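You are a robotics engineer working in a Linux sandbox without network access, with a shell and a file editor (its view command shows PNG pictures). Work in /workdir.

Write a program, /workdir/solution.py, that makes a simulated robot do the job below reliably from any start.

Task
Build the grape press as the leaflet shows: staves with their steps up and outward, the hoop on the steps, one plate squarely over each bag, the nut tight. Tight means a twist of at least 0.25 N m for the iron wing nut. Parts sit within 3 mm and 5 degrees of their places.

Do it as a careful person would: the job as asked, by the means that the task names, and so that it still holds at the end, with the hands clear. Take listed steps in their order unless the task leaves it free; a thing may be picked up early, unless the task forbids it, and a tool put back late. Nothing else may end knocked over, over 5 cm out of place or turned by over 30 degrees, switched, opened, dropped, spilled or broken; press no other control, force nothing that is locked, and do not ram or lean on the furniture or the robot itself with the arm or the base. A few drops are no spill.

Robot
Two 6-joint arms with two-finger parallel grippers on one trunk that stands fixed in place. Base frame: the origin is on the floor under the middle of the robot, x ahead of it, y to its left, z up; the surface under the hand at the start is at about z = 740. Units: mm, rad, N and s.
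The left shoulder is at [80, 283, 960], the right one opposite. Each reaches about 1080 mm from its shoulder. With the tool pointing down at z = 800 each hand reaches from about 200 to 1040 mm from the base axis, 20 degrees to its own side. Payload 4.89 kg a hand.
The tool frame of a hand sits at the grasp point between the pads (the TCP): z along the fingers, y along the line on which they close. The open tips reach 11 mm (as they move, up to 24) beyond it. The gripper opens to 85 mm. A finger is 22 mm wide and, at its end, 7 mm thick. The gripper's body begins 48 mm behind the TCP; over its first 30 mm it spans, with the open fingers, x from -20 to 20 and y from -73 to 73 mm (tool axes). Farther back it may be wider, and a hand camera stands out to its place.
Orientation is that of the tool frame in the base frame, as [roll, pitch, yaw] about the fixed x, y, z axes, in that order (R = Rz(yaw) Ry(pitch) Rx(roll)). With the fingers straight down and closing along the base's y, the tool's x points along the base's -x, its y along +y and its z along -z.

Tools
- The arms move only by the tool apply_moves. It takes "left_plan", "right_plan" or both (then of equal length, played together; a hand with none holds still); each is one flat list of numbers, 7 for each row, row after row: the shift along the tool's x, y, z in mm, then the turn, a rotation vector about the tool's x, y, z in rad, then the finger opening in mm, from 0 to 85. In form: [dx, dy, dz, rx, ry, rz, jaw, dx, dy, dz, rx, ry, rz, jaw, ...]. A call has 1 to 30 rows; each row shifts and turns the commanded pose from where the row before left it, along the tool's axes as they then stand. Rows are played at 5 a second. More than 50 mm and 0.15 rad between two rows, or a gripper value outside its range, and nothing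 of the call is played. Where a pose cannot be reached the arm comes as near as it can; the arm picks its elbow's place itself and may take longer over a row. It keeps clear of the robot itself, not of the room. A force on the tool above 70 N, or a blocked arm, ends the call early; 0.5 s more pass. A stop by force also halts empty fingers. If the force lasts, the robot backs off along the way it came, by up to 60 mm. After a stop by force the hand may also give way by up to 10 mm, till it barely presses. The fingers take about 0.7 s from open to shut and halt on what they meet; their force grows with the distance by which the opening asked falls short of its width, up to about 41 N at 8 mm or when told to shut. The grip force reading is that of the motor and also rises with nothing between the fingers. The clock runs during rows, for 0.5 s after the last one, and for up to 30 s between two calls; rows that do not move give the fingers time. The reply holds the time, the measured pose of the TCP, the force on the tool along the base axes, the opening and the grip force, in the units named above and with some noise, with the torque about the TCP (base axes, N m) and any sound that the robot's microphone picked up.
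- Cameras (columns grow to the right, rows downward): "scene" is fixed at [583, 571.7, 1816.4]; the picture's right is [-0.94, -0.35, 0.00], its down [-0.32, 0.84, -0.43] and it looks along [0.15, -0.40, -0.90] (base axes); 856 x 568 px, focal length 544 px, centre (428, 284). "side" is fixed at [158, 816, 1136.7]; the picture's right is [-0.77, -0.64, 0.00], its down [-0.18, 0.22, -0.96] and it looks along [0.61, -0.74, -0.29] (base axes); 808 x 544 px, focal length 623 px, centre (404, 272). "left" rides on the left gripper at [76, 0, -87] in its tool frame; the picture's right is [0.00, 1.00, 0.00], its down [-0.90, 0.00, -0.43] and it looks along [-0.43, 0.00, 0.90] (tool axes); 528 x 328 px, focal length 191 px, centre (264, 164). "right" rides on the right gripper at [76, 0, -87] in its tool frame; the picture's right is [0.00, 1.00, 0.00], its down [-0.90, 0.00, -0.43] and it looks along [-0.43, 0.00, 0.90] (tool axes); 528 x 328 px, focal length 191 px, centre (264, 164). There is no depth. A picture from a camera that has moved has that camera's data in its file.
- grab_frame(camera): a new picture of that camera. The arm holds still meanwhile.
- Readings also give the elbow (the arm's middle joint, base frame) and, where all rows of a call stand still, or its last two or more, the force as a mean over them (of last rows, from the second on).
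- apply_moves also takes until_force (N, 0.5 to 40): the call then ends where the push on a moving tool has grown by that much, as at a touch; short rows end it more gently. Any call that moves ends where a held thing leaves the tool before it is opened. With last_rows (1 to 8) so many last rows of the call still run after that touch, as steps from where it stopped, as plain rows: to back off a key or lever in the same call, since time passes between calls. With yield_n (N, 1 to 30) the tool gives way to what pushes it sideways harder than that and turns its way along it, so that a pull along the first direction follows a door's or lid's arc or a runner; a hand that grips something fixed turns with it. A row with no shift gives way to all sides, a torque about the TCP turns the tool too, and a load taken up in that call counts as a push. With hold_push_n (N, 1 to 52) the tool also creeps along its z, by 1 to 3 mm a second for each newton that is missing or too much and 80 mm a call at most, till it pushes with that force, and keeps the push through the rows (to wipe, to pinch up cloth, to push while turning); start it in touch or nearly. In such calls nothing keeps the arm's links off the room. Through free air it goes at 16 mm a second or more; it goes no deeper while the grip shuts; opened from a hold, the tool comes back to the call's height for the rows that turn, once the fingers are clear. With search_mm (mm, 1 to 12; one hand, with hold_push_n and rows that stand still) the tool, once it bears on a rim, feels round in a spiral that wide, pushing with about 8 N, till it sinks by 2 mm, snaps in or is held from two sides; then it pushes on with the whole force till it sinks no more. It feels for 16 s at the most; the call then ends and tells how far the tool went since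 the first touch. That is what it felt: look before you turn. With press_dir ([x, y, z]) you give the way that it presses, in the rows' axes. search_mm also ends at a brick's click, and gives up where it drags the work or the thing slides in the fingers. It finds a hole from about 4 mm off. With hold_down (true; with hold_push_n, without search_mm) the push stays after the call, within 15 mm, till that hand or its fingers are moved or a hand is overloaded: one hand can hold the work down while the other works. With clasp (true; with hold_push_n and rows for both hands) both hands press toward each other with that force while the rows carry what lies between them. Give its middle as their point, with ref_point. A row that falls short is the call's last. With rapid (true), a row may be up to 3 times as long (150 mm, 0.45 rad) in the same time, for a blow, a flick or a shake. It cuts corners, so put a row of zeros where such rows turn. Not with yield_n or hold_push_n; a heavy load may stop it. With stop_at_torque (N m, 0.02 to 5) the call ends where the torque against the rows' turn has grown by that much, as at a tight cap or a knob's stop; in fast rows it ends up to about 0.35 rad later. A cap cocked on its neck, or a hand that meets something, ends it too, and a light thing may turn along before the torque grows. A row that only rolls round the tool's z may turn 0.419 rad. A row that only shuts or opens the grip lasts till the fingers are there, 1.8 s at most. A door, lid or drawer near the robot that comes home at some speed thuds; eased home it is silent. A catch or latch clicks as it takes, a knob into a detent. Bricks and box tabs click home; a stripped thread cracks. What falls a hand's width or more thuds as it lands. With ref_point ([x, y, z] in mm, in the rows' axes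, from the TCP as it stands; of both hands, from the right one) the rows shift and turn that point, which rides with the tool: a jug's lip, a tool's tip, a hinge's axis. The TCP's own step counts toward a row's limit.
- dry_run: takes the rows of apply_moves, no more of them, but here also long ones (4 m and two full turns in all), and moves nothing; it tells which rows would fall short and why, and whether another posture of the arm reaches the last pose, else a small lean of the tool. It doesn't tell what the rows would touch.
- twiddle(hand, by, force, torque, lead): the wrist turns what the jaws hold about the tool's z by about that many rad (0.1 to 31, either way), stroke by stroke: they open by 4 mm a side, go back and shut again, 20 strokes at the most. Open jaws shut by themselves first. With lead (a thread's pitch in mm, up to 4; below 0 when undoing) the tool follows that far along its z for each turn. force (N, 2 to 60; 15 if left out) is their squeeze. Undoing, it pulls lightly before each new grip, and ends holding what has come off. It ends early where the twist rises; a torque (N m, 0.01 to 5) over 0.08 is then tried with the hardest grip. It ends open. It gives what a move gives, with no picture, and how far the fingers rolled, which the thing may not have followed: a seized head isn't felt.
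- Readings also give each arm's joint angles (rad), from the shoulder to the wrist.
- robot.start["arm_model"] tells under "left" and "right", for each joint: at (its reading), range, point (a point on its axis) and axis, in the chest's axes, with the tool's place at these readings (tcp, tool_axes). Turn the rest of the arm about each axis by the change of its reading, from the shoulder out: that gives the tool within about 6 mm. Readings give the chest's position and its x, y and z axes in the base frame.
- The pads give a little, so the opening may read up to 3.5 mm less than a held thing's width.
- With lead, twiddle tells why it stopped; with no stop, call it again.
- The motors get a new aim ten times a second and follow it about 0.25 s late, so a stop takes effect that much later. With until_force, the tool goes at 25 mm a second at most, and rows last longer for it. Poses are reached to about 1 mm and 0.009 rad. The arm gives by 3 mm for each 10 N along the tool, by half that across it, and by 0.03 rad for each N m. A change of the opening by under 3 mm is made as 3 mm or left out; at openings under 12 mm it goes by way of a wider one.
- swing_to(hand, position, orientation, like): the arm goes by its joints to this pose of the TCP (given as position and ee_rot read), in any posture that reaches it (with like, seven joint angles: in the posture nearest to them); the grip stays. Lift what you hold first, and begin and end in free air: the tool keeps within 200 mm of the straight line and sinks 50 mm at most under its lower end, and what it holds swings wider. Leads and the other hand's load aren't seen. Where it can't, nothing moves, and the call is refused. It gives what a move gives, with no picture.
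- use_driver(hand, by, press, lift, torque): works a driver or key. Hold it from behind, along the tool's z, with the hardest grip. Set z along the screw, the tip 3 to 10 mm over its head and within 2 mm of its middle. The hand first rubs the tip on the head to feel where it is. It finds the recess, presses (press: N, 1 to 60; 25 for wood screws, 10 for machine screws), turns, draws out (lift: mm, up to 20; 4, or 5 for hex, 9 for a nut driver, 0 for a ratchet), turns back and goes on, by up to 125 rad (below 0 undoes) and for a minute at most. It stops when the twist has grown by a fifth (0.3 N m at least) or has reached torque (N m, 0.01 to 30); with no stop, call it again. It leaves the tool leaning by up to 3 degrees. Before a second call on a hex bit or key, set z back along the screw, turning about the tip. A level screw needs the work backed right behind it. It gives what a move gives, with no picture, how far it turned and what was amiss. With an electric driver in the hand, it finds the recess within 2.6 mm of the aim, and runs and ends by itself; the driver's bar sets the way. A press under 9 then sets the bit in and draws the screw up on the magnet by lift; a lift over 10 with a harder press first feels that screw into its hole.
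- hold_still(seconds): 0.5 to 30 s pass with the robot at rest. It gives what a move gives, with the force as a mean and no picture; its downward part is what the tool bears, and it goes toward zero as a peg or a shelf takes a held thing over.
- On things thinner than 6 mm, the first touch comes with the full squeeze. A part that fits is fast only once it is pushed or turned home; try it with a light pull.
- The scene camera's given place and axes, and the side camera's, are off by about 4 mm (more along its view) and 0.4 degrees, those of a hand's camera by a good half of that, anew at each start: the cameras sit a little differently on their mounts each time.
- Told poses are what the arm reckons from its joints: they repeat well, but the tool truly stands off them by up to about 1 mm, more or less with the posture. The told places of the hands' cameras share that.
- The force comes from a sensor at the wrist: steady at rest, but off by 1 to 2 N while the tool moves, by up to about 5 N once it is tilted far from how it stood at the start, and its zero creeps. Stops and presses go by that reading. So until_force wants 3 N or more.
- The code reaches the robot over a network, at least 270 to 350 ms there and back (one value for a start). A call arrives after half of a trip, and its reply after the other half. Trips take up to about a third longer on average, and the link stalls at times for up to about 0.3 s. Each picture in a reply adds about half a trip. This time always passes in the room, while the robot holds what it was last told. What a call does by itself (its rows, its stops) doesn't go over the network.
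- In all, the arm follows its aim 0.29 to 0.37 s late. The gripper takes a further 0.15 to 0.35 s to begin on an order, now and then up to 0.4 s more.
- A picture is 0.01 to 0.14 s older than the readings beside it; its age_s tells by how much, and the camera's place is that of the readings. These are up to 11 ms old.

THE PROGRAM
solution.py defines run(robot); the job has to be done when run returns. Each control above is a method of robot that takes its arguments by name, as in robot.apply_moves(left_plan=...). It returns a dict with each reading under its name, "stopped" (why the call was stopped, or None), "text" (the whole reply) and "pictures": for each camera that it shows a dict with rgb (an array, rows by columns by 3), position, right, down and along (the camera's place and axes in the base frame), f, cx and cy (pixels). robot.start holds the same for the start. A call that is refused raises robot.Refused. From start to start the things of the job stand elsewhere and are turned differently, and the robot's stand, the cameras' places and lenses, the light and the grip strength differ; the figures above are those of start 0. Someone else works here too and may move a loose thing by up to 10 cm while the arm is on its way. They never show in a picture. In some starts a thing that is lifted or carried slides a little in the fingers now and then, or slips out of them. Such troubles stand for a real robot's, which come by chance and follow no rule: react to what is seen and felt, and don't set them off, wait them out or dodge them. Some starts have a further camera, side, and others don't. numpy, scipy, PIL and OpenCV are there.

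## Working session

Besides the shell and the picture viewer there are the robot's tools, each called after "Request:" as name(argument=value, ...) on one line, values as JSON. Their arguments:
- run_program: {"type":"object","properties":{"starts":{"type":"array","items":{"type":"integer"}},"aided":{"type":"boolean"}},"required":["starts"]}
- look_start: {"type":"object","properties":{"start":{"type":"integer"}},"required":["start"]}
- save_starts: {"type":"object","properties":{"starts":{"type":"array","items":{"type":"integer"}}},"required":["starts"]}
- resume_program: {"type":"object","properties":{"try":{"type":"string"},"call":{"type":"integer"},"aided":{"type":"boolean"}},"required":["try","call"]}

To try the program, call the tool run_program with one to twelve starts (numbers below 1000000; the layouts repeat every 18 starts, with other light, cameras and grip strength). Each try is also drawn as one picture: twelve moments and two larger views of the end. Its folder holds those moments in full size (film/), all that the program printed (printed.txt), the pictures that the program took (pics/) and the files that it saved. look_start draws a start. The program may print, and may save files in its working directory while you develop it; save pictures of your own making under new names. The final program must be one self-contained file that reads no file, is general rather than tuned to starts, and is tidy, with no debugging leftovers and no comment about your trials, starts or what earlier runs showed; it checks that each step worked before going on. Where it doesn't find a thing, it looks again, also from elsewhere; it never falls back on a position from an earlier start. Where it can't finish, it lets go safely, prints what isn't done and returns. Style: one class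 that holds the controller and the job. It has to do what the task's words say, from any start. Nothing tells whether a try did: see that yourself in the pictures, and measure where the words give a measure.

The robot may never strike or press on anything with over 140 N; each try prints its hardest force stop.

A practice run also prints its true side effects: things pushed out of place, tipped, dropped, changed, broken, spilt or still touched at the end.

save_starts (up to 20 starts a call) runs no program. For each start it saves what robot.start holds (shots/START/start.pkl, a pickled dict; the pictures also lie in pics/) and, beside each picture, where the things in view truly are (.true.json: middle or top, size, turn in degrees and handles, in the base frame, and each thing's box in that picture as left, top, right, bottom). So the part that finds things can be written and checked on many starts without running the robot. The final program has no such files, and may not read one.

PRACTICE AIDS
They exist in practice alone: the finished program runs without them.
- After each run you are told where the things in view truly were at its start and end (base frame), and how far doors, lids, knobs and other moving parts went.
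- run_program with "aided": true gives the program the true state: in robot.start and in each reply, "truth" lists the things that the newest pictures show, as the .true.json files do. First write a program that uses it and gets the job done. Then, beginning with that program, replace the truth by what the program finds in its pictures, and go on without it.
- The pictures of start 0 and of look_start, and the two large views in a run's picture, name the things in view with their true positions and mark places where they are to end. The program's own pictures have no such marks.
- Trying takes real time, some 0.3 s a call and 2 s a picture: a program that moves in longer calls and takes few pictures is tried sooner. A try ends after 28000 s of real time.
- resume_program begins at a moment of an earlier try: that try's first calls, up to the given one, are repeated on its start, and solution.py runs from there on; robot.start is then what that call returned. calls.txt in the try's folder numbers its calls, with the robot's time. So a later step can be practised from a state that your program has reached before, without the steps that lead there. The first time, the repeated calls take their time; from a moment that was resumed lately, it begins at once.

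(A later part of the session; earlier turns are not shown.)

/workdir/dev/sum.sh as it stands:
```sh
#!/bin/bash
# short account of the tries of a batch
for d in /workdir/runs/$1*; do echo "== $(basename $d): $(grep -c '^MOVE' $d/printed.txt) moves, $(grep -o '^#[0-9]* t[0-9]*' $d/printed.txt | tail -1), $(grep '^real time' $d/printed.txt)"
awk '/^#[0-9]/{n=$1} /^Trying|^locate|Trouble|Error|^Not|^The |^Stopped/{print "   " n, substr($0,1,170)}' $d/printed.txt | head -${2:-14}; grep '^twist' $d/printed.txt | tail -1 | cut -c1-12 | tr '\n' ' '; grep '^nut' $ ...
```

Request:
run_program(starts=[29,30,31,32,33,34,36,37])

```text
start 29: the program ran to its end; ended at 1241 s after 500 calls; force stops 0; side effects: none; picture: runs/027_start29/film.png
truly, at the start (base frame, mm): stave middle [670.0, 111.0, 796.0], turned 179.0 degrees; stave middle [716.0, 111.0, 796.0], turned 179.0 degrees; stave middle [762.0, 110.0, 796.0], turned 179.0 degrees; stave middle [808.0, 109.0, 796.0], turned 179.0 degrees; stave middle [854.0, 108.0, 796.0], turned 179.0 degrees; stave middle [900.0, 107.0, 796.0], turned 179.0 degrees; stave middle [694.0, -252.0, 796.0], turned -177.0 degrees; stave middle [739.0, -249.0, 796.0], turned -177.0 degrees; stave middle [785.0, -247.0, 796.0], turned -177.0 degrees; stave middle [831.0, -244.0, 796.0], turned -177.0 degrees; stave middle [877.0, -242.0, 796.0], turned -177.0 degrees; stave middle [923.0, -239.0, 796.0], turned -177.0 degrees; iron hoop middle [814.0, 320.0, 748.0], turned -92.0 degrees; grape bag middle [671.0, 274.0, 765.0], turned -88.0 degrees; half plate middle [1026.0, -440.0, 759.0], turned -97.0 degrees; grape bag middle [686.0, -391.0, 765.0], turned -61.0 degrees
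truly, at the end (base frame, mm): stave middle [780.0, 23.0, 835.0], turned 104.0 degrees; stave middle [746.0, -104.0, 835.0], turned -135.0 degrees; stave middle [820.0, 23.0, 835.0], turned 74.0 degrees; stave middle [854.0, 4.0, 835.0], turned 45.0 degrees; stave middle [873.0, -31.0, 835.0], turned 15.0 degrees; stave middle [726.0, -30.0, 835.0], turned 164.0 degrees; stave middle [781.0, -124.0, 835.0], turned -105.0 degrees; stave middle [746.0, 4.0, 835.0], turned 135.0 degrees; stave middle [727.0, -69.0, 835.0], turned -164.0 degrees; stave middle [820.0, -124.0, 835.0], turned -75.0 degrees; stave middle [874.0, -70.0, 835.0], turned -15.0 degrees; stave middle [854.0, -104.0, 835.0], turned -45.0 degrees; iron hoop middle [800.0, -50.0, 871.0], turned -90.0 degrees; grape bag middle [840.0, -50.0, 810.0], turned -90.0 degrees; half plate middle [767.0, -50.0, 854.0], turned 90.0 degrees; grape bag middle [761.0, -50.0, 810.0], turned 90.0 degrees

start 30: the program ran to its end; ended at 1198 s after 490 calls; force stops 0; side effects: none; picture: runs/027_start30/film.png
truly, at the start (base frame, mm): stave middle [586.0, 172.0, 796.0], turned 167.0 degrees; stave middle [631.0, 161.0, 796.0], turned 167.0 degrees; stave middle [676.0, 151.0, 796.0], turned 167.0 degrees; stave middle [720.0, 140.0, 796.0], turned 167.0 degrees; stave middle [765.0, 129.0, 796.0], turned 167.0 degrees; stave middle [810.0, 119.0, 796.0], turned 167.0 degrees; stave middle [543.0, -157.0, 796.0], turned 176.0 degrees; stave middle [589.0, -160.0, 796.0], turned 176.0 degrees; stave middle [635.0, -163.0, 796.0], turned 176.0 degrees; stave middle [681.0, -166.0, 796.0], turned 176.0 degrees; stave middle [726.0, -169.0, 796.0], turned 176.0 degrees; stave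 middle [772.0, -172.0, 796.0], turned 176.0 degrees; iron hoop middle [747.0, 466.0, 748.0], turned -180.0 degrees; grape bag middle [655.0, 284.0, 765.0], turned -7.0 degrees; half plate middle [653.0, -316.0, 759.0], turned -86.0 degrees; grape bag middle [635.0, -496.0, 765.0], turned 7.0 degrees
truly, at the end (base frame, mm): stave middle [680.0, 74.0, 835.0], turned 104.0 degrees; stave middle [626.0, -20.0, 835.0], turned -165.0 degrees; stave middle [626.0, 20.0, 835.0], turned 165.0 degrees; stave middle [774.0, 19.0, 835.0], turned 15.0 degrees; stave middle [754.0, 53.0, 835.0], turned 45.0 degrees; stave middle [720.0, 73.0, 835.0], turned 75.0 degrees; stave middle [681.0, -74.0, 835.0], turned -105.0 degrees; stave middle [646.0, -54.0, 835.0], turned -135.0 degrees; stave middle [646.0, 54.0, 835.0], turned 135.0 degrees; stave middle [720.0, -74.0, 835.0], turned -75.0 degrees; stave middle [754.0, -54.0, 835.0], turned -45.0 degrees; stave middle [774.0, -20.0, 835.0], turned -15.0 degrees; iron hoop middle [700.0, 0.0, 871.0], turned 90.0 degrees; grape bag middle [740.0, -1.0, 810.0], turned -90.0 degrees; half plate middle [666.0, 0.0, 854.0], turned 90.0 degrees; grape bag middle [660.0, -1.0, 810.0], turned 90.0 degrees

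start 31: the program ran to its end; ended at 1221 s after 500 calls; force stops 0; side effects: none; picture: runs/027_start31/film.png
truly, at the start (base frame, mm): stave middle [524.0, 225.0, 796.0], turned 166.0 degrees; stave middle [569.0, 214.0, 796.0], turned 166.0 degrees; stave middle [614.0, 203.0, 796.0], turned 166.0 degrees; stave middle [658.0, 192.0, 796.0], turned 166.0 degrees; stave middle [703.0, 181.0, 796.0], turned 166.0 degrees; stave middle [748.0, 171.0, 796.0], turned 166.0 degrees; stave middle [510.0, -108.0, 796.0], turned -175.0 degrees; stave middle [556.0, -104.0, 796.0], turned -175.0 degrees; stave middle [601.0, -100.0, 796.0], turned -175.0 degrees; stave middle [647.0, -96.0, 796.0], turned -175.0 degrees; stave middle [693.0, -92.0, 796.0], turned -175.0 degrees; stave middle [739.0, -88.0, 796.0], turned -175.0 degrees; iron hoop middle [662.0, 411.0, 748.0], turned 109.0 degrees; grape bag middle [495.0, 355.0, 765.0], turned 89.0 degrees; half plate middle [615.0, -268.0, 759.0], turned -89.0 degrees; grape bag middle [519.0, -335.0, 765.0], turned -106.0 degrees
truly, at the end (base frame, mm): stave middle [630.0, 123.0, 835.0], turned 105.0 degrees; stave middle [576.0, 30.0, 835.0], turned -165.0 degrees; stave middle [576.0, 69.0, 835.0], turned 165.0 degrees; stave middle [724.0, 69.0, 835.0], turned 15.0 degrees; stave middle [704.0, 104.0, 835.0], turned 45.0 degrees; stave middle [669.0, 124.0, 835.0], turned 75.0 degrees; stave middle [631.0, -24.0, 835.0], turned -105.0 degrees; stave middle [596.0, -4.0, 835.0], turned -135.0 degrees; stave middle [596.0, 104.0, 835.0], turned 135.0 degrees; stave middle [670.0, -23.0, 835.0], turned -75.0 degrees; stave middle [703.0, -4.0, 835.0], turned -45.0 degrees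; stave middle [724.0, 30.0, 835.0], turned -15.0 degrees; iron hoop middle [651.0, 50.0, 871.0], turned 90.0 degrees; grape bag middle [609.0, 50.0, 810.0], turned 90.0 degrees; half plate middle [616.0, 51.0, 854.0], turned 90.0 degrees; grape bag middle [690.0, 50.0, 810.0], turned -90.0 degrees

start 32: the program ran to its end; ended at 1217 s after 501 calls; force stops 0; side effects: none; picture: runs/027_start32/film.png
truly, at the start (base frame, mm): stave middle [591.0, 260.0, 796.0], turned 167.0 degrees; stave middle [636.0, 249.0, 796.0], turned 167.0 degrees; stave middle [681.0, 239.0, 796.0], turned 167.0 degrees; stave middle [726.0, 228.0, 796.0], turned 167.0 degrees; stave middle [770.0, 217.0, 796.0], turned 167.0 degrees; stave middle [815.0, 207.0, 796.0], turned 167.0 degrees; stave middle [550.0, -87.0, 796.0], turned -174.0 degrees; stave middle [596.0, -83.0, 796.0], turned -174.0 degrees; stave middle [642.0, -78.0, 796.0], turned -174.0 degrees; stave middle [687.0, -73.0, 796.0], turned -174.0 degrees; stave middle [733.0, -68.0, 796.0], turned -174.0 degrees; stave middle [779.0, -63.0, 796.0], turned -174.0 degrees; iron hoop middle [788.0, 430.0, 748.0], turned -94.0 degrees; grape bag middle [603.0, 496.0, 765.0], turned 89.0 degrees; half plate middle [694.0, -209.0, 759.0], turned -107.0 degrees; grape bag middle [587.0, -238.0, 765.0], turned 76.0 degrees
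truly, at the end (base frame, mm): stave middle [680.0, 173.0, 835.0], turned 106.0 degrees; stave middle [627.0, 80.0, 835.0], turned -165.0 degrees; stave middle [627.0, 119.0, 835.0], turned 165.0 degrees; stave middle [773.0, 120.0, 835.0], turned 15.0 degrees; stave middle [754.0, 154.0, 835.0], turned 45.0 degrees; stave middle [720.0, 173.0, 835.0], turned 75.0 degrees; stave middle [680.0, 26.0, 835.0], turned -106.0 degrees; stave middle [646.0, 46.0, 835.0], turned -135.0 degrees; stave middle [646.0, 154.0, 835.0], turned 135.0 degrees; stave middle [720.0, 26.0, 835.0], turned -75.0 degrees; stave middle [754.0, 46.0, 835.0], turned -45.0 degrees; stave middle [773.0, 80.0, 835.0], turned -15.0 degrees; iron hoop middle [701.0, 100.0, 871.0], turned -90.0 degrees; grape bag middle [741.0, 100.0, 810.0], turned -90.0 degrees; half plate middle [733.0, 100.0, 854.0], turned -89.0 degrees; grape bag middle [659.0, 100.0, 810.0], turned 89.0 degrees

start 33: the program ran to its end; ended at 1310 s after 519 calls; force stops 0; side effects: none; picture: runs/027_start33/film.png
truly, at the start (base frame, mm): stave middle [667.0, 285.0, 796.0], turned 161.0 degrees; stave middle [711.0, 270.0, 796.0], turned 161.0 degrees; stave middle [754.0, 254.0, 796.0], turned 161.0 degrees; stave middle [798.0, 239.0, 796.0], turned 161.0 degrees; stave middle [841.0, 224.0, 796.0], turned 161.0 degrees; stave middle [884.0, 208.0, 796.0], turned 161.0 degrees; stave middle [568.0, -74.0, 796.0], turned 164.0 degrees; stave middle [612.0, -87.0, 796.0], turned 164.0 degrees; stave middle [657.0, -99.0, 796.0], turned 164.0 degrees; stave middle [701.0, -112.0, 796.0], turned 164.0 degrees; stave middle [745.0, -124.0, 796.0], turned 164.0 degrees; stave middle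 [789.0, -137.0, 796.0], turned 164.0 degrees; iron hoop middle [754.0, 518.0, 748.0], turned 165.0 degrees; grape bag middle [554.0, 417.0, 765.0], turned -99.0 degrees; half plate middle [751.0, -471.0, 759.0], turned -180.0 degrees; grape bag middle [593.0, -276.0, 765.0], turned 118.0 degrees
truly, at the end (base frame, mm): stave middle [720.0, 124.0, 835.0], turned 75.0 degrees; stave middle [626.0, 30.0, 835.0], turned -165.0 degrees; stave middle [626.0, 70.0, 835.0], turned 165.0 degrees; stave middle [774.0, 69.0, 835.0], turned 15.0 degrees; stave middle [754.0, 104.0, 835.0], turned 45.0 degrees; stave middle [680.0, 124.0, 835.0], turned 105.0 degrees; stave middle [680.0, -24.0, 835.0], turned -106.0 degrees; stave middle [646.0, -4.0, 835.0], turned -136.0 degrees; stave middle [647.0, 104.0, 835.0], turned 134.0 degrees; stave middle [719.0, -24.0, 835.0], turned -75.0 degrees; stave middle [754.0, -4.0, 835.0], turned -45.0 degrees; stave middle [774.0, 30.0, 835.0], turned -15.0 degrees; iron hoop middle [700.0, 51.0, 872.0], turned 89.0 degrees; grape bag middle [740.0, 50.0, 810.0], turned -90.0 degrees; half plate middle [733.0, 50.0, 854.0], turned -90.0 degrees; grape bag middle [660.0, 51.0, 810.0], turned 90.0 degrees

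start 34: the program ran to its end; ended at 1185 s after 484 calls; force stops 0; side effects: none; picture: runs/027_start34/film.png
truly, at the start (base frame, mm): stave middle [575.0, 169.0, 796.0], turned -180.0 degrees; stave middle [621.0, 170.0, 796.0], turned -180.0 degrees; stave middle [667.0, 170.0, 796.0], turned -180.0 degrees; stave middle [713.0, 170.0, 796.0], turned -180.0 degrees; stave middle [759.0, 170.0, 796.0], turned -180.0 degrees; stave middle [805.0, 170.0, 796.0], turned -180.0 degrees; stave middle [540.0, -161.0, 796.0], turned -168.0 degrees; stave middle [585.0, -152.0, 796.0], turned -168.0 degrees; stave middle [630.0, -142.0, 796.0], turned -168.0 degrees; stave middle [675.0, -133.0, 796.0], turned -168.0 degrees; stave middle [720.0, -123.0, 796.0], turned -168.0 degrees; stave middle [765.0, -114.0, 796.0], turned -168.0 degrees; iron hoop middle [703.0, 444.0, 748.0], turned 152.0 degrees; grape bag middle [505.0, 251.0, 765.0], turned -82.0 degrees; half plate middle [537.0, -284.0, 759.0], turned -88.0 degrees; grape bag middle [505.0, -447.0, 765.0], turned -71.0 degrees
truly, at the end (base frame, mm): stave middle [670.0, 74.0, 835.0], turned 75.0 degrees; stave middle [576.0, -20.0, 835.0], turned -165.0 degrees; stave middle [576.0, 20.0, 835.0], turned 165.0 degrees; stave middle [704.0, 54.0, 835.0], turned 45.0 degrees; stave middle [724.0, 19.0, 835.0], turned 15.0 degrees; stave middle [630.0, 74.0, 835.0], turned 105.0 degrees; stave middle [630.0, -74.0, 835.0], turned -105.0 degrees; stave middle [596.0, -54.0, 835.0], turned -135.0 degrees; stave middle [596.0, 54.0, 835.0], turned 135.0 degrees; stave middle [670.0, -74.0, 835.0], turned -75.0 degrees; stave middle [704.0, -54.0, 835.0], turned -45.0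 degrees; stave middle [724.0, -19.0, 835.0], turned -15.0 degrees; iron hoop middle [649.0, 0.0, 871.0], turned 90.0 degrees; grape bag middle [690.0, 1.0, 810.0], turned -90.0 degrees; half plate middle [684.0, 0.0, 854.0], turned -90.0 degrees; grape bag middle [610.0, 0.0, 810.0], turned 90.0 degrees

start 36: the program ran to its end; ended at 1290 s after 520 calls; force stops 0; side effects: none; picture: runs/027_start36/film.png
truly, at the start (base frame, mm): stave middle [689.0, 220.0, 796.0], turned 165.0 degrees; stave middle [733.0, 208.0, 796.0], turned 165.0 degrees; stave middle [778.0, 196.0, 796.0], turned 165.0 degrees; stave middle [822.0, 183.0, 796.0], turned 165.0 degrees; stave middle [867.0, 171.0, 796.0], turned 165.0 degrees; stave middle [911.0, 159.0, 796.0], turned 165.0 degrees; stave middle [650.0, -191.0, 796.0], turned -154.0 degrees; stave middle [691.0, -170.0, 796.0], turned -154.0 degrees; stave middle [732.0, -150.0, 796.0], turned -154.0 degrees; stave middle [774.0, -129.0, 796.0], turned -154.0 degrees; stave middle [815.0, -109.0, 796.0], turned -154.0 degrees; stave middle [856.0, -88.0, 796.0], turned -154.0 degrees; iron hoop middle [768.0, 419.0, 748.0], turned -21.0 degrees; grape bag middle [587.0, 307.0, 765.0], turned 79.0 degrees; half plate middle [878.0, -325.0, 759.0], turned -21.0 degrees; grape bag middle [656.0, -400.0, 765.0], turned -96.0 degrees
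truly, at the end (base frame, mm): stave middle [730.0, 73.0, 835.0], turned 105.0 degrees; stave middle [696.0, 54.0, 835.0], turned 135.0 degrees; stave middle [803.0, 53.0, 835.0], turned 45.0 degrees; stave middle [769.0, 74.0, 835.0], turned 75.0 degrees; stave middle [676.0, -20.0, 835.0], turned -165.0 degrees; stave middle [676.0, 20.0, 835.0], turned 164.0 degrees; stave middle [770.0, -73.0, 835.0], turned -75.0 degrees; stave middle [731.0, -74.0, 835.0], turned -105.0 degrees; stave middle [696.0, -54.0, 835.0], turned -135.0 degrees; stave middle [824.0, -20.0, 835.0], turned -15.0 degrees; stave middle [824.0, 20.0, 835.0], turned 15.0 degrees; stave middle [804.0, -54.0, 835.0], turned -45.0 degrees; iron hoop middle [750.0, 0.0, 872.0], turned -90.0 degrees; grape bag middle [791.0, -1.0, 810.0], turned -90.0 degrees; half plate middle [784.0, 0.0, 854.0], turned -90.0 degrees; grape bag middle [709.0, 0.0, 810.0], turned 90.0 degrees

start 37: the program ran to its end; ended at 1546 s after 614 calls; force stops 0; side effects: none; picture: runs/027_start37/film.png
truly, at the start (base frame, mm): stave middle [765.0, 281.0, 796.0], turned 158.0 degrees; stave middle [808.0, 264.0, 796.0], turned 158.0 degrees; stave middle [851.0, 246.0, 796.0], turned 158.0 degrees; stave middle [893.0, 229.0, 796.0], turned 158.0 degrees; stave middle [936.0, 212.0, 796.0], turned 158.0 degrees; stave middle [979.0, 195.0, 796.0], turned 158.0 degrees; stave middle [642.0, -48.0, 796.0], turned -179.0 degrees; stave middle [688.0, -47.0, 796.0], turned -179.0 degrees; stave middle [734.0, -46.0, 796.0], turned -179.0 degrees; stave middle [780.0, -45.0, 796.0], turned -179.0 degrees; stave middle [826.0, -44.0, 796.0], turned -179.0 degrees; stave middle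 [872.0, -43.0, 796.0], turned -179.0 degrees; iron hoop middle [851.0, 476.0, 748.0], turned -111.0 degrees; grape bag middle [668.0, 212.0, 765.0], turned -82.0 degrees; half plate middle [771.0, -223.0, 759.0], turned -89.0 degrees; grape bag middle [641.0, -194.0, 765.0], turned -92.0 degrees
truly, at the end (base frame, mm): stave middle [854.0, 154.0, 835.0], turned 45.0 degrees; stave middle [874.0, 119.0, 835.0], turned 15.0 degrees; stave middle [820.0, 174.0, 835.0], turned 76.0 degrees; stave middle [874.0, 80.0, 835.0], turned -15.0 degrees; stave middle [727.0, 80.0, 835.0], turned -165.0 degrees; stave middle [727.0, 119.0, 835.0], turned 165.0 degrees; stave middle [746.0, 46.0, 835.0], turned -135.0 degrees; stave middle [746.0, 154.0, 835.0], turned 135.0 degrees; stave middle [780.0, 26.0, 835.0], turned -105.0 degrees; stave middle [854.0, 46.0, 835.0], turned -45.0 degrees; stave middle [820.0, 26.0, 835.0], turned -75.0 degrees; stave middle [780.0, 174.0, 835.0], turned 105.0 degrees; iron hoop middle [800.0, 100.0, 871.0], turned -89.0 degrees; grape bag middle [840.0, 100.0, 810.0], turned -91.0 degrees; half plate middle [833.0, 100.0, 854.0], turned -90.0 degrees; grape bag middle [759.0, 102.0, 810.0], turned 89.0 degrees
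```

```bash
cd /workdir && dev/sum.sh 027 20
```

```text
== 027_start29: 20 moves, #500 t1241, real time 1755 cpu 91
   #499 The press is built and the nut is tight.
twist 0.53 s nut 0.79 159.04 147
== 027_start30: 19 moves, #490 t1198, real time 1716 cpu 88
   #489 The press is built and the nut is tight.
twist 0.54 s nut 0.72 158.39 -31
== 027_start31: 20 moves, #500 t1221, real time 1711 cpu 94
   #32 Trying again, as the bag is not where it was.
   #40 locate bag 0.78 [ 533.44 -427.11  765.  ] [0. 0. 1.] [ 0.96 -0.28  0.  ] spot [ 519.05 -334.2   755.3 ] hover -0.8
   #499 The press is built and the nut is tight.
twist 0.5 sp nut 0.78 158.63 90
== 027_start32: 19 moves, #501 t1217, real time 1821 cpu 97
   #57 locate bag 0.73 [741.18  99.74 809.94] [0. 0. 1.] [ 1. -0.  0.] spot [741.76 100.72 800.3 ] hover -6.3
   #221 locate stave 0.64 [680.63 172.77 834.2 ] [0. 0. 1.] [-0.26  0.97  0.  ] spot [680.08 173.14 800.3 ] hover -14.8
   #500 The press is built and the nut is tight.
twist 0.5 sp nut 0.73 157.45 148
== 027_start33: 20 moves, #519 t1310, real time 1860 cpu 97
   #32 Trying again, as the bag is not where it was.
   #40 locate bag 0.86 [620.92 404.28 765.  ] [0. 0. 1.] [ 0.98 -0.18  0.  ] spot [553.58 416.83 755.3 ] hover -0.8
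   #395 locate nut 0.77 [699.5   49.69 925.45] [0. 0. 1.] [0.01 1.   0.  ] spot [699.6   49.72 870.  ] hover -15.2
   #518 The press is built and the nut is tight.
twist 0.52 s nut 0.71 159.22 60
== 027_start34: 19 moves, #484 t1185, real time 1777 cpu 88
   #483 The press is built and the nut is tight.
twist 0.62 s nut 0.8 157.83 146
== 027_start36: 20 moves, #520 t1290, real time 1945 cpu 98
   #51 Trying again, as the bag is not where it was.
   #59 locate bag 0.82 [ 602.97 -422.91  765.  ] [0. 0. 1.] [ 0.99 -0.15  0.  ] spot [ 655.66 -399.32  755.3 ] hover -0.8
   #365 locate plate 0.86 [716.36   0.56 853.57] [0. 0. 1.] [-1.  0.  0.] spot [717.54   0.24 850.3 ] hover -91.0
   #519 The press is built and the nut is tight.
twist 0.6 sp nut 0.68 158.84 147
== 027_start37: 23 moves, #614 t1546, real time 2236 cpu 140
   #79 locate bag 0.73 [760.04 101.43 809.54] [0. 0. 1.] [-1.    0.01  0.  ] spot [759.9  103.05 800.3 ] hover -3.1
   #123 Trying again, as the stave slipped out of the fingers.
   #133 locate stave 0.45 [797.83 -25.42 779.73] [0.99 0.02 0.12] [ 0.04 -0.99 -0.13] spot [780.55 -46.52 777.3 ] hover -78.8
   #159 locate stave 0.66 [813.71 -30.07 747.  ] [ 1.    0.03 -0.  ] [-0.  0. -1.] spot [758.38 -29.16 777.3 ] hover -106.8
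   #168 Trying again, as no grip takes the stave.
   #177 locate stave 0.61 [755.04 -50.62 801.64] [-0.56 -0.2   0.81] [-0.83  0.21 -0.52] spot [813.71 -30.07 839.3 ] hover -44.0
   #262 Trying again, as the stave is not where it was.
   #270 locate stave 0.86 [727.88 -46.95 795.91] [-0.14  0.    0.99] [-0.99 -0.02 -0.14] spot [733.55 -46.41 796.  ] hover -17.5
   #613 The press is built and the nut is tight.
twist 0.58 s nut 0.68 158.94 58
```

View /workdir/runs/027_start37/film.png

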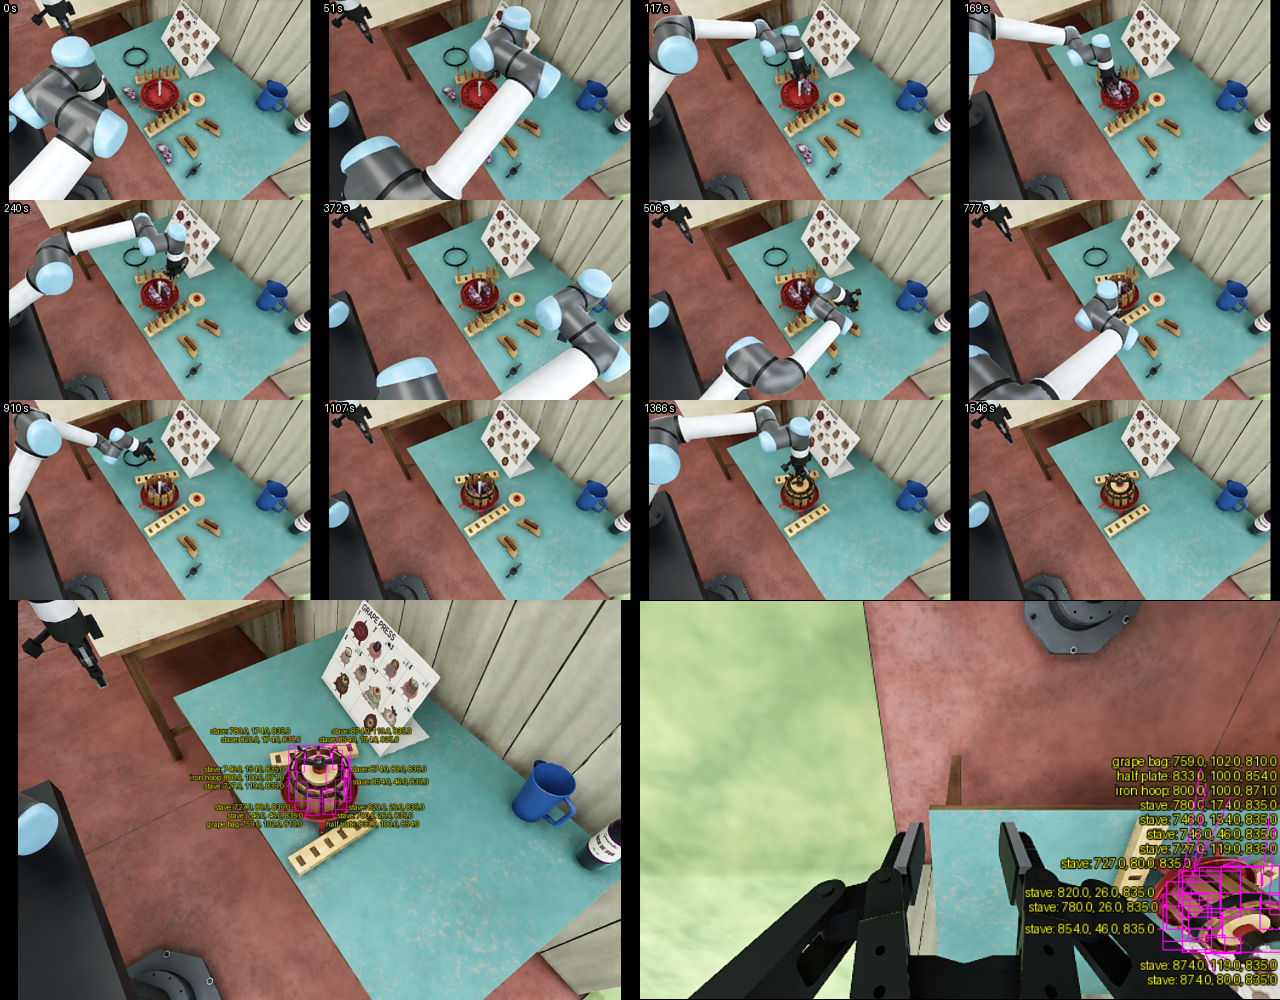

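```bash
cd /workdir && awk '/^#11[0-9] /{f=1} /^#205 /{f=0} f' runs/027_start37/printed.txt | grep -v grab_frame | cut -c1-190
```

```text
#110 t282 l n1 [871.2 119.4 919. ] F [0.8, 0.8, 0.3] w 8.0 42.7   
#111 t285 l n4 [871.  119.5 888.4] F [0.8, 0.9, 1.1] w 8.0 42.6 {'until_force': 13} stopped in row 4 (left hand): the force on the tool changed by as much as was asked; the commanded pose no
seat height -0.06 end [-0.32  0.21 -0.05]
#112 t287 l n1 [871.3 119.4 887.3] F [1.0, 0.3, 0.2] w 16.8 0.2   left_mean force: [0.67, 0.5, 0.51] | right_mean force: [-0.19, 0.67, -0.21]
#113 t289 l n5 [871.6 119.2 937.7] F [0.0, 0.0, -0.6] w 16.8 0.0   
confirm stave 0.77 [0.26 0.01]
off place stave [-0.15 -0.17  0.  ] 0.6
==== STEP stave after call 114
MOVE stave right [779.74 -45.07 746.  ] [854.36  46.2  785.  ] w 8 grip [ -3.    -4.94 105.52] [ 0.    0.21 -0.98] cam [-0.   -0.98 -0.21] cost 0.82 33 True
#115 t295 l n21 [ 429.   478.4 1109.2] F [1.8, -0.4, 0.4] w 16.8 0.0   
#116 t300 r n21 [783.9 -30.2 901.4] F [0.4, 0.2, 0.2] w 23.2 0.0   
confirm stave 0.88 [0.74 0.  ]
#118 t303 r n2 [782.8 -32.3 892.4] F [0.8, -0.1, -0.1] w 23.2 0.1   
#119 t306 r n4 [782.7 -40.4 851.5] F [0.7, 0.6, 0.7] w 23.2 0.0 {'until_force': 8}  
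#120 t307 r n1 [782.6 -40.4 851.6] F [0.7, 0.2, 0.5] w 8.0 42.5   left_mean force: [1.14, -0.15, -0.44] | right_mean force: [0.84, 0.34, 0.66]
#121 t309 r n6 [783.2 -40.8 883.3] F [0.7, -0.4, -1.0] w 8.0 42.9   
#122 t311 r n2 [783.1 -41.  886.4] F [0.3, 0.0, -0.4] w 8.0 42.8   
#123 t313 r n5 [782.8 -41.3 943.3] F [0.6, 0.1, 0.5] w 0.0 31.0  stopped in row 5 (right hand): the held thing left the tool; the commanded pose is now the measured one stopped in row 5 (rig
Trying again, as the stave slipped out of the fingers.
#124 t315 r n1 [782.8 -41.3 943.2] F [0.6, 0.0, 0.2] w 16.8 0.1   left_mean force: [1.2, -0.1, -0.41] | right_mean force: [0.72, 0.06, 0.31]
#125 t317 r n5 [781.8 -31.4 992.8] F [0.3, -0.6, 0.2] w 16.8 0.0   
==== LOCATE stave after call 125
#126 t320 r n8 [784.2 -26.  930.7] F [-0.6, 1.0, -0.2] w 85.3 0.1   
#128 t325 r n17 [760.  -42.4 929.8] F [0.5, 0.0, -0.4] w 85.3 0.1   
#130 t330 r n18 [ 766.2 -123.8  909.8] F [-0.3, 1.1, 0.3] w 85.3 0.1   
#132 t335 r n18 [763.2 -43.4 930.5] F [-0.4, -0.1, -0.8] w 85.3 0.1   
   guess [0.52 0.49 0.6 ] [798.  -25.2 780. ] [0.99 0.02 0.12] [ 0.03 -1.   -0.09]
   guess [0.51 0.49 0.59] [797.5 -24.9 777.9] [1.   0.03 0.02] [ 0.03 -1.   -0.09]
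   guess [0.49 0.49 0.59] [798.  -25.1 780.1] [1.   0.02 0.09] [ 0.03 -1.   -0.09]
   guess [0.5  0.48 0.58] [798.2 -25.3 780.4] [1.   0.02 0.08] [ 0.03 -0.99 -0.1 ]
   flips 40 8 36 43 38 12 40 38 9 40 5 34 45 35 36 15 36
locate stave 0.45 [797.83 -25.42 779.73] [0.99 0.02 0.12] [ 0.04 -0.99 -0.13] spot [780.55 -46.52 777.3 ] hover -78.8
#134 t346 r n27 [ 429.4 -480.2 1108.8] F [1.0, 0.5, -0.3] w 85.3 0.0   
#135 t350 l n13 [ 700.2  500.8 1010.5] F [0.9, -0.8, -0.8] w 85.3 0.1   
#137 t353 l n10 [ 860.2  530.2 1040.7] F [-0.7, 0.4, -0.1] w 85.3 0.0   
#139 t357 l n11 [ 860.3  299.9 1039.7] F [1.2, 0.4, -0.4] w 85.3 0.1   
#141 t361 l n9 [ 700.1  280.6 1009.2] F [0.9, 0.7, -0.5] w 85.3 0.1   
#143 t365 l n14 [ 429.7  479.3 1109.8] F [0.8, 0.1, -0.7] w 85.3 0.0   
#144 t369 r n14 [ 701.1 -299.7 1010.6] F [0.2, 0.3, -0.3] w 85.3 0.1   
#146 t372 r n9 [ 859.8 -330.6 1040.2] F [-0.1, 0.1, 0.5] w 85.3 0.1   
#148 t376 r n13 [ 700.4  -80.1 1010.9] F [-0.2, -0.1, -0.3] w 85.3 0.0   
#150 t382 r n18 [ 429.7 -480.1 1109.1] F [0.3, 0.0, -0.1] w 85.3 0.0   
   guess [0.33 0.49 0.57] [759.  -29.5 787.2] [ 0.04  0.63 -0.78] [0.45 0.68 0.57]
   guess [0.33 0.48 0.54] [763.3 -29.  786.6] [ 0.18  0.59 -0.79] [0.55 0.61 0.57]
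   guess [0.34 0.46 0.54] [758.3 -28.8 787.1] [ 0.07  0.63 -0.77] [0.4  0.69 0.6 ]
   guess [0.34 0.42 0.54] [759.3 -26.7 789.5] [ 0.03  0.66 -0.75] [0.19 0.73 0.65]
   flips 47 41 40 44 35 40 45 36 41 46 38 36 47 20 19 42 43 24 40 14
#152 t394 r n21 [738.8  16.6 923. ] F [0.4, -0.4, 0.0] w 85.3 0.1   
#154 t398 r n14 [680.7 -22.6 909.9] F [-0.2, 1.3, -1.1] w 85.3 0.1   
#156 t404 r n21 [ 790.1 -101.9  910.4] F [-0.3, 0.1, -0.4] w 85.3 0.0   
#158 t408 r n14 [808.7 -33.5 922.7] F [0.4, -0.3, -0.2] w 85.3 0.1   
   guess [0.39 0.48 0.6 ] [813.8 -30.4 755.1] [ 1.    0.02 -0.01] [-0.01  0.01 -1.  ]
   guess [0.4  0.56 0.53] [813.3 -30.9 758.3] [0.99 0.03 0.1 ] [-0.1   0.09  0.99]
   guess [0.4  0.48 0.52] [788.9 -24.6 774.4] [-1.   -0.06 -0.07] [ 0.06 -1.   -0.06]
   guess [0.4  0.45 0.5 ] [789.1 -24.8 780. ] [-0.99 -0.04 -0.14] [ 0.05 -0.99 -0.09]
   flips 49 33 30 42 28 32 65 32 29 47 25 33 45 30 71 34 71 70 70
locate stave 0.66 [813.71 -30.07 747.  ] [ 1.    0.03 -0.  ] [-0.  0. -1.] spot [758.38 -29.16 777.3 ] hover -106.8
#160 t420 r n28 [ 430.  -479.7 1110.4] F [1.4, 0.2, -0.4] w 85.3 0.1   
#161 t425 l n23 [856.  155.4 972.5] F [1.5, -0.8, -0.4] w 85.3 0.1   
#163 t430 l n17 [744.7 156.3 972.2] F [0.7, 0.3, 0.0] w 85.3 0.0   
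#165 t435 l n17 [744.5  45.1 972.3] F [0.6, 1.0, -0.2] w 85.3 0.2   
#167 t440 l n17 [815.1  85.5 992.8] F [0.8, -0.4, -0.5] w 85.3 0.0   
review 0.76 [0.76 0.88 0.88] [0.66 0.01]
off place stave [-0.52 -0.23 -0.46] 0.5
review 0.87 [0.87 0.9  0.9 ] [0.68 0.01]
off place stave [-0.1  -0.7  -0.49] 0.4
==== STEP stave after call 168
Trying again, as no grip takes the stave.
==== LOCATE stave after call 168
#169 t450 l n23 [ 429.7  479.6 1109.7] F [1.1, -0.4, -0.9] w 85.3 0.1   
#170 t456 r n23 [807.5  20.1 985.3] F [-0.1, 0.0, -0.3] w 85.3 0.0   
#172 t460 r n14 [740.4  -2.3 971.7] F [-0.4, 0.6, 0.4] w 85.3 0.0   
#174 t465 r n17 [ 785.8 -103.1  972.2] F [-1.0, 1.8, -0.6] w 85.3 0.2   
#176 t470 r n14 [846.6 -68.7 985.2] F [0.2, -0.4, 0.2] w 85.3 0.2   
   guess [0.39 0.65 0.69] [756.6 -51.3 801.6] [-0.52 -0.21  0.83] [ 0.85 -0.17  0.49]
   guess [0.39 0.56 0.62] [766.3 -43.8 787.7] [-0.55 -0.33  0.77] [ 0.84 -0.22  0.5 ]
   guess [0.4  0.51 0.6 ] [755.7 -50.4 801.1] [ 0.57  0.2  -0.8 ] [ 0.82 -0.23  0.53]
   guess [0.39 0.51 0.6 ] [755.6 -50.5 801.3] [ 0.57  0.2  -0.8 ] [ 0.82 -0.22  0.53]
   flips 57 26 59 47 43 50 52 53 48 60 48 58 57 -15 30 -15 20 18 26 -15
locate stave 0.61 [755.04 -50.62 801.64] [-0.56 -0.2   0.81] [-0.83  0.21 -0.52] spot [813.71 -30.07 839.3 ] hover -44.0
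==== STEP stave after call 177
MOVE stave right [782.89 -40.77 761.3 ] [1020.17 -139.8   740.  ] w 28 grip [-12.79   0.    60.79] [ 0.71 -0.   -0.71] cam [ 0.71 -0.    0.71] cost 3.97 32 False
#178 t480 r n23 [769.  -70.3 863.8] F [-0.2, 1.1, 0.1] w 43.3 0.0   
confirm stave 0.79 [0.25 0.01]
#180 t482 r n2 [767.2 -67.5 856.1] F [-0.8, 0.2, -0.2] w 43.3 0.1   
#181 t484 r n4 [759.8 -55.4 816.7] F [-0.1, 0.0, 0.5] w 43.3 0.1 {'until_force': 8}  
#182 t486 r n1 [759.9 -55.5 817. ] F [-0.3, 0.2, 0.6] w 29.3 42.4   left_mean force: [0.01, 0.09, 0.1] | right_mean force: [-0.22, 0.04, 0.7]
#183 t488 r n6 [760.  -55.8 848.6] F [-0.5, 0.6, -0.4] w 29.3 42.4   
#184 t490 r n4 [759.4 -55.5 882.6] F [-0.6, 0.0, -0.4] w 29.3 43.3   
#185 t493 r n8 [ 786.1  -95.5 1013.8] F [-0.6, 0.7, -1.1] w 29.3 42.7   
#186 t500 r n30 [1009.3 -133.6  832.2] F [-0.2, 0.9, -1.1] w 29.3 42.8   
#187 t502 r n1 [1009.3 -133.6  832.4] F [-0.5, 0.9, -1.3] w 29.3 42.6   left_mean force: [0.62, 0.78, -0.53] | right_mean force: [-0.29, 0.99, -1.29]
#188 t504 r n4 [1008.6 -132.8  800.3] F [-0.1, 1.9, 0.1] w 29.3 43.0 {'until_force': 5} stopped in row 4 (right hand): the force on the tool changed by as much as was asked; the commanded po
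#189 t506 r n1 [1008.6 -132.8  800.3] F [-0.1, 1.5, -0.7] w 37.7 0.0   left_mean force: [0.53, 0.41, -0.1] | right_mean force: [-0.08, 1.5, -0.67]
#190 t508 r n5 [ 978.1 -115.4  835. ] F [0.3, 1.0, -1.6] w 37.7 0.1   
confirm stave 0.87 [1.52 0.01]
==== STEP stave after call 191
MOVE stave right [1019.32 -138.54  740.  ] [854.36  46.2  785.  ] w 8 grip [ -3.   -13.96 105.68] [ 0.    0.59 -0.81] cam [-0.   -0.81 -0.59] cost 1.44 33 True
#192 t511 r n8 [ 978.  -115.4  975.5] F [-0.7, 1.0, -0.7] w 22.8 0.0   
#193 t517 r n24 [ 994.9 -174.5  886. ] F [-1.3, 1.8, -1.2] w 22.8 0.1   
confirm stave 0.91 [0.79 0.01]
#195 t519 r n2 [ 997.9 -171.   879.4] F [-1.6, 1.5, -0.8] w 22.8 0.0   
#196 t522 r n4 [1009.7 -148.7  845.4] F [-0.6, 1.7, -0.8] w 22.8 0.0 {'until_force': 8}  
#197 t523 r n1 [1009.7 -148.8  845.5] F [-0.5, 1.5, -0.5] w 8.0 42.7   left_mean force: [0.8, -0.19, 0.08] | right_mean force: [-0.76, 1.63, -0.61]
#198 t526 r n6 [1009.3 -148.6  877.7] F [-1.5, 1.5, -1.0] w 8.0 42.9   
#199 t527 r n3 [1009.7 -148.7  907.2] F [-1.2, 1.8, -1.7] w 8.0 42.9   
#200 t530 r n10 [873.9   6.4 938.1] F [-0.6, 1.7, -0.9] w 8.0 42.7   
#201 t532 r n5 [842.4  37.8 923.1] F [-0.8, 0.5, -0.6] w 8.0 42.7   
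inspect stave 0.85 [0.21 0.02 0.21] [ 0.    0.29 -0.01] 84 73 63 61 54 54 0.72
#203 t534 r n2 [842.3  37.6 920.9] F [-1.3, 1.6, -1.3] w 8.0 42.3   
#204 t536 r n1 [842.7  38.5 920.6] F [-1.1, 1.1, -1.7] w 8.0 42.9   
```

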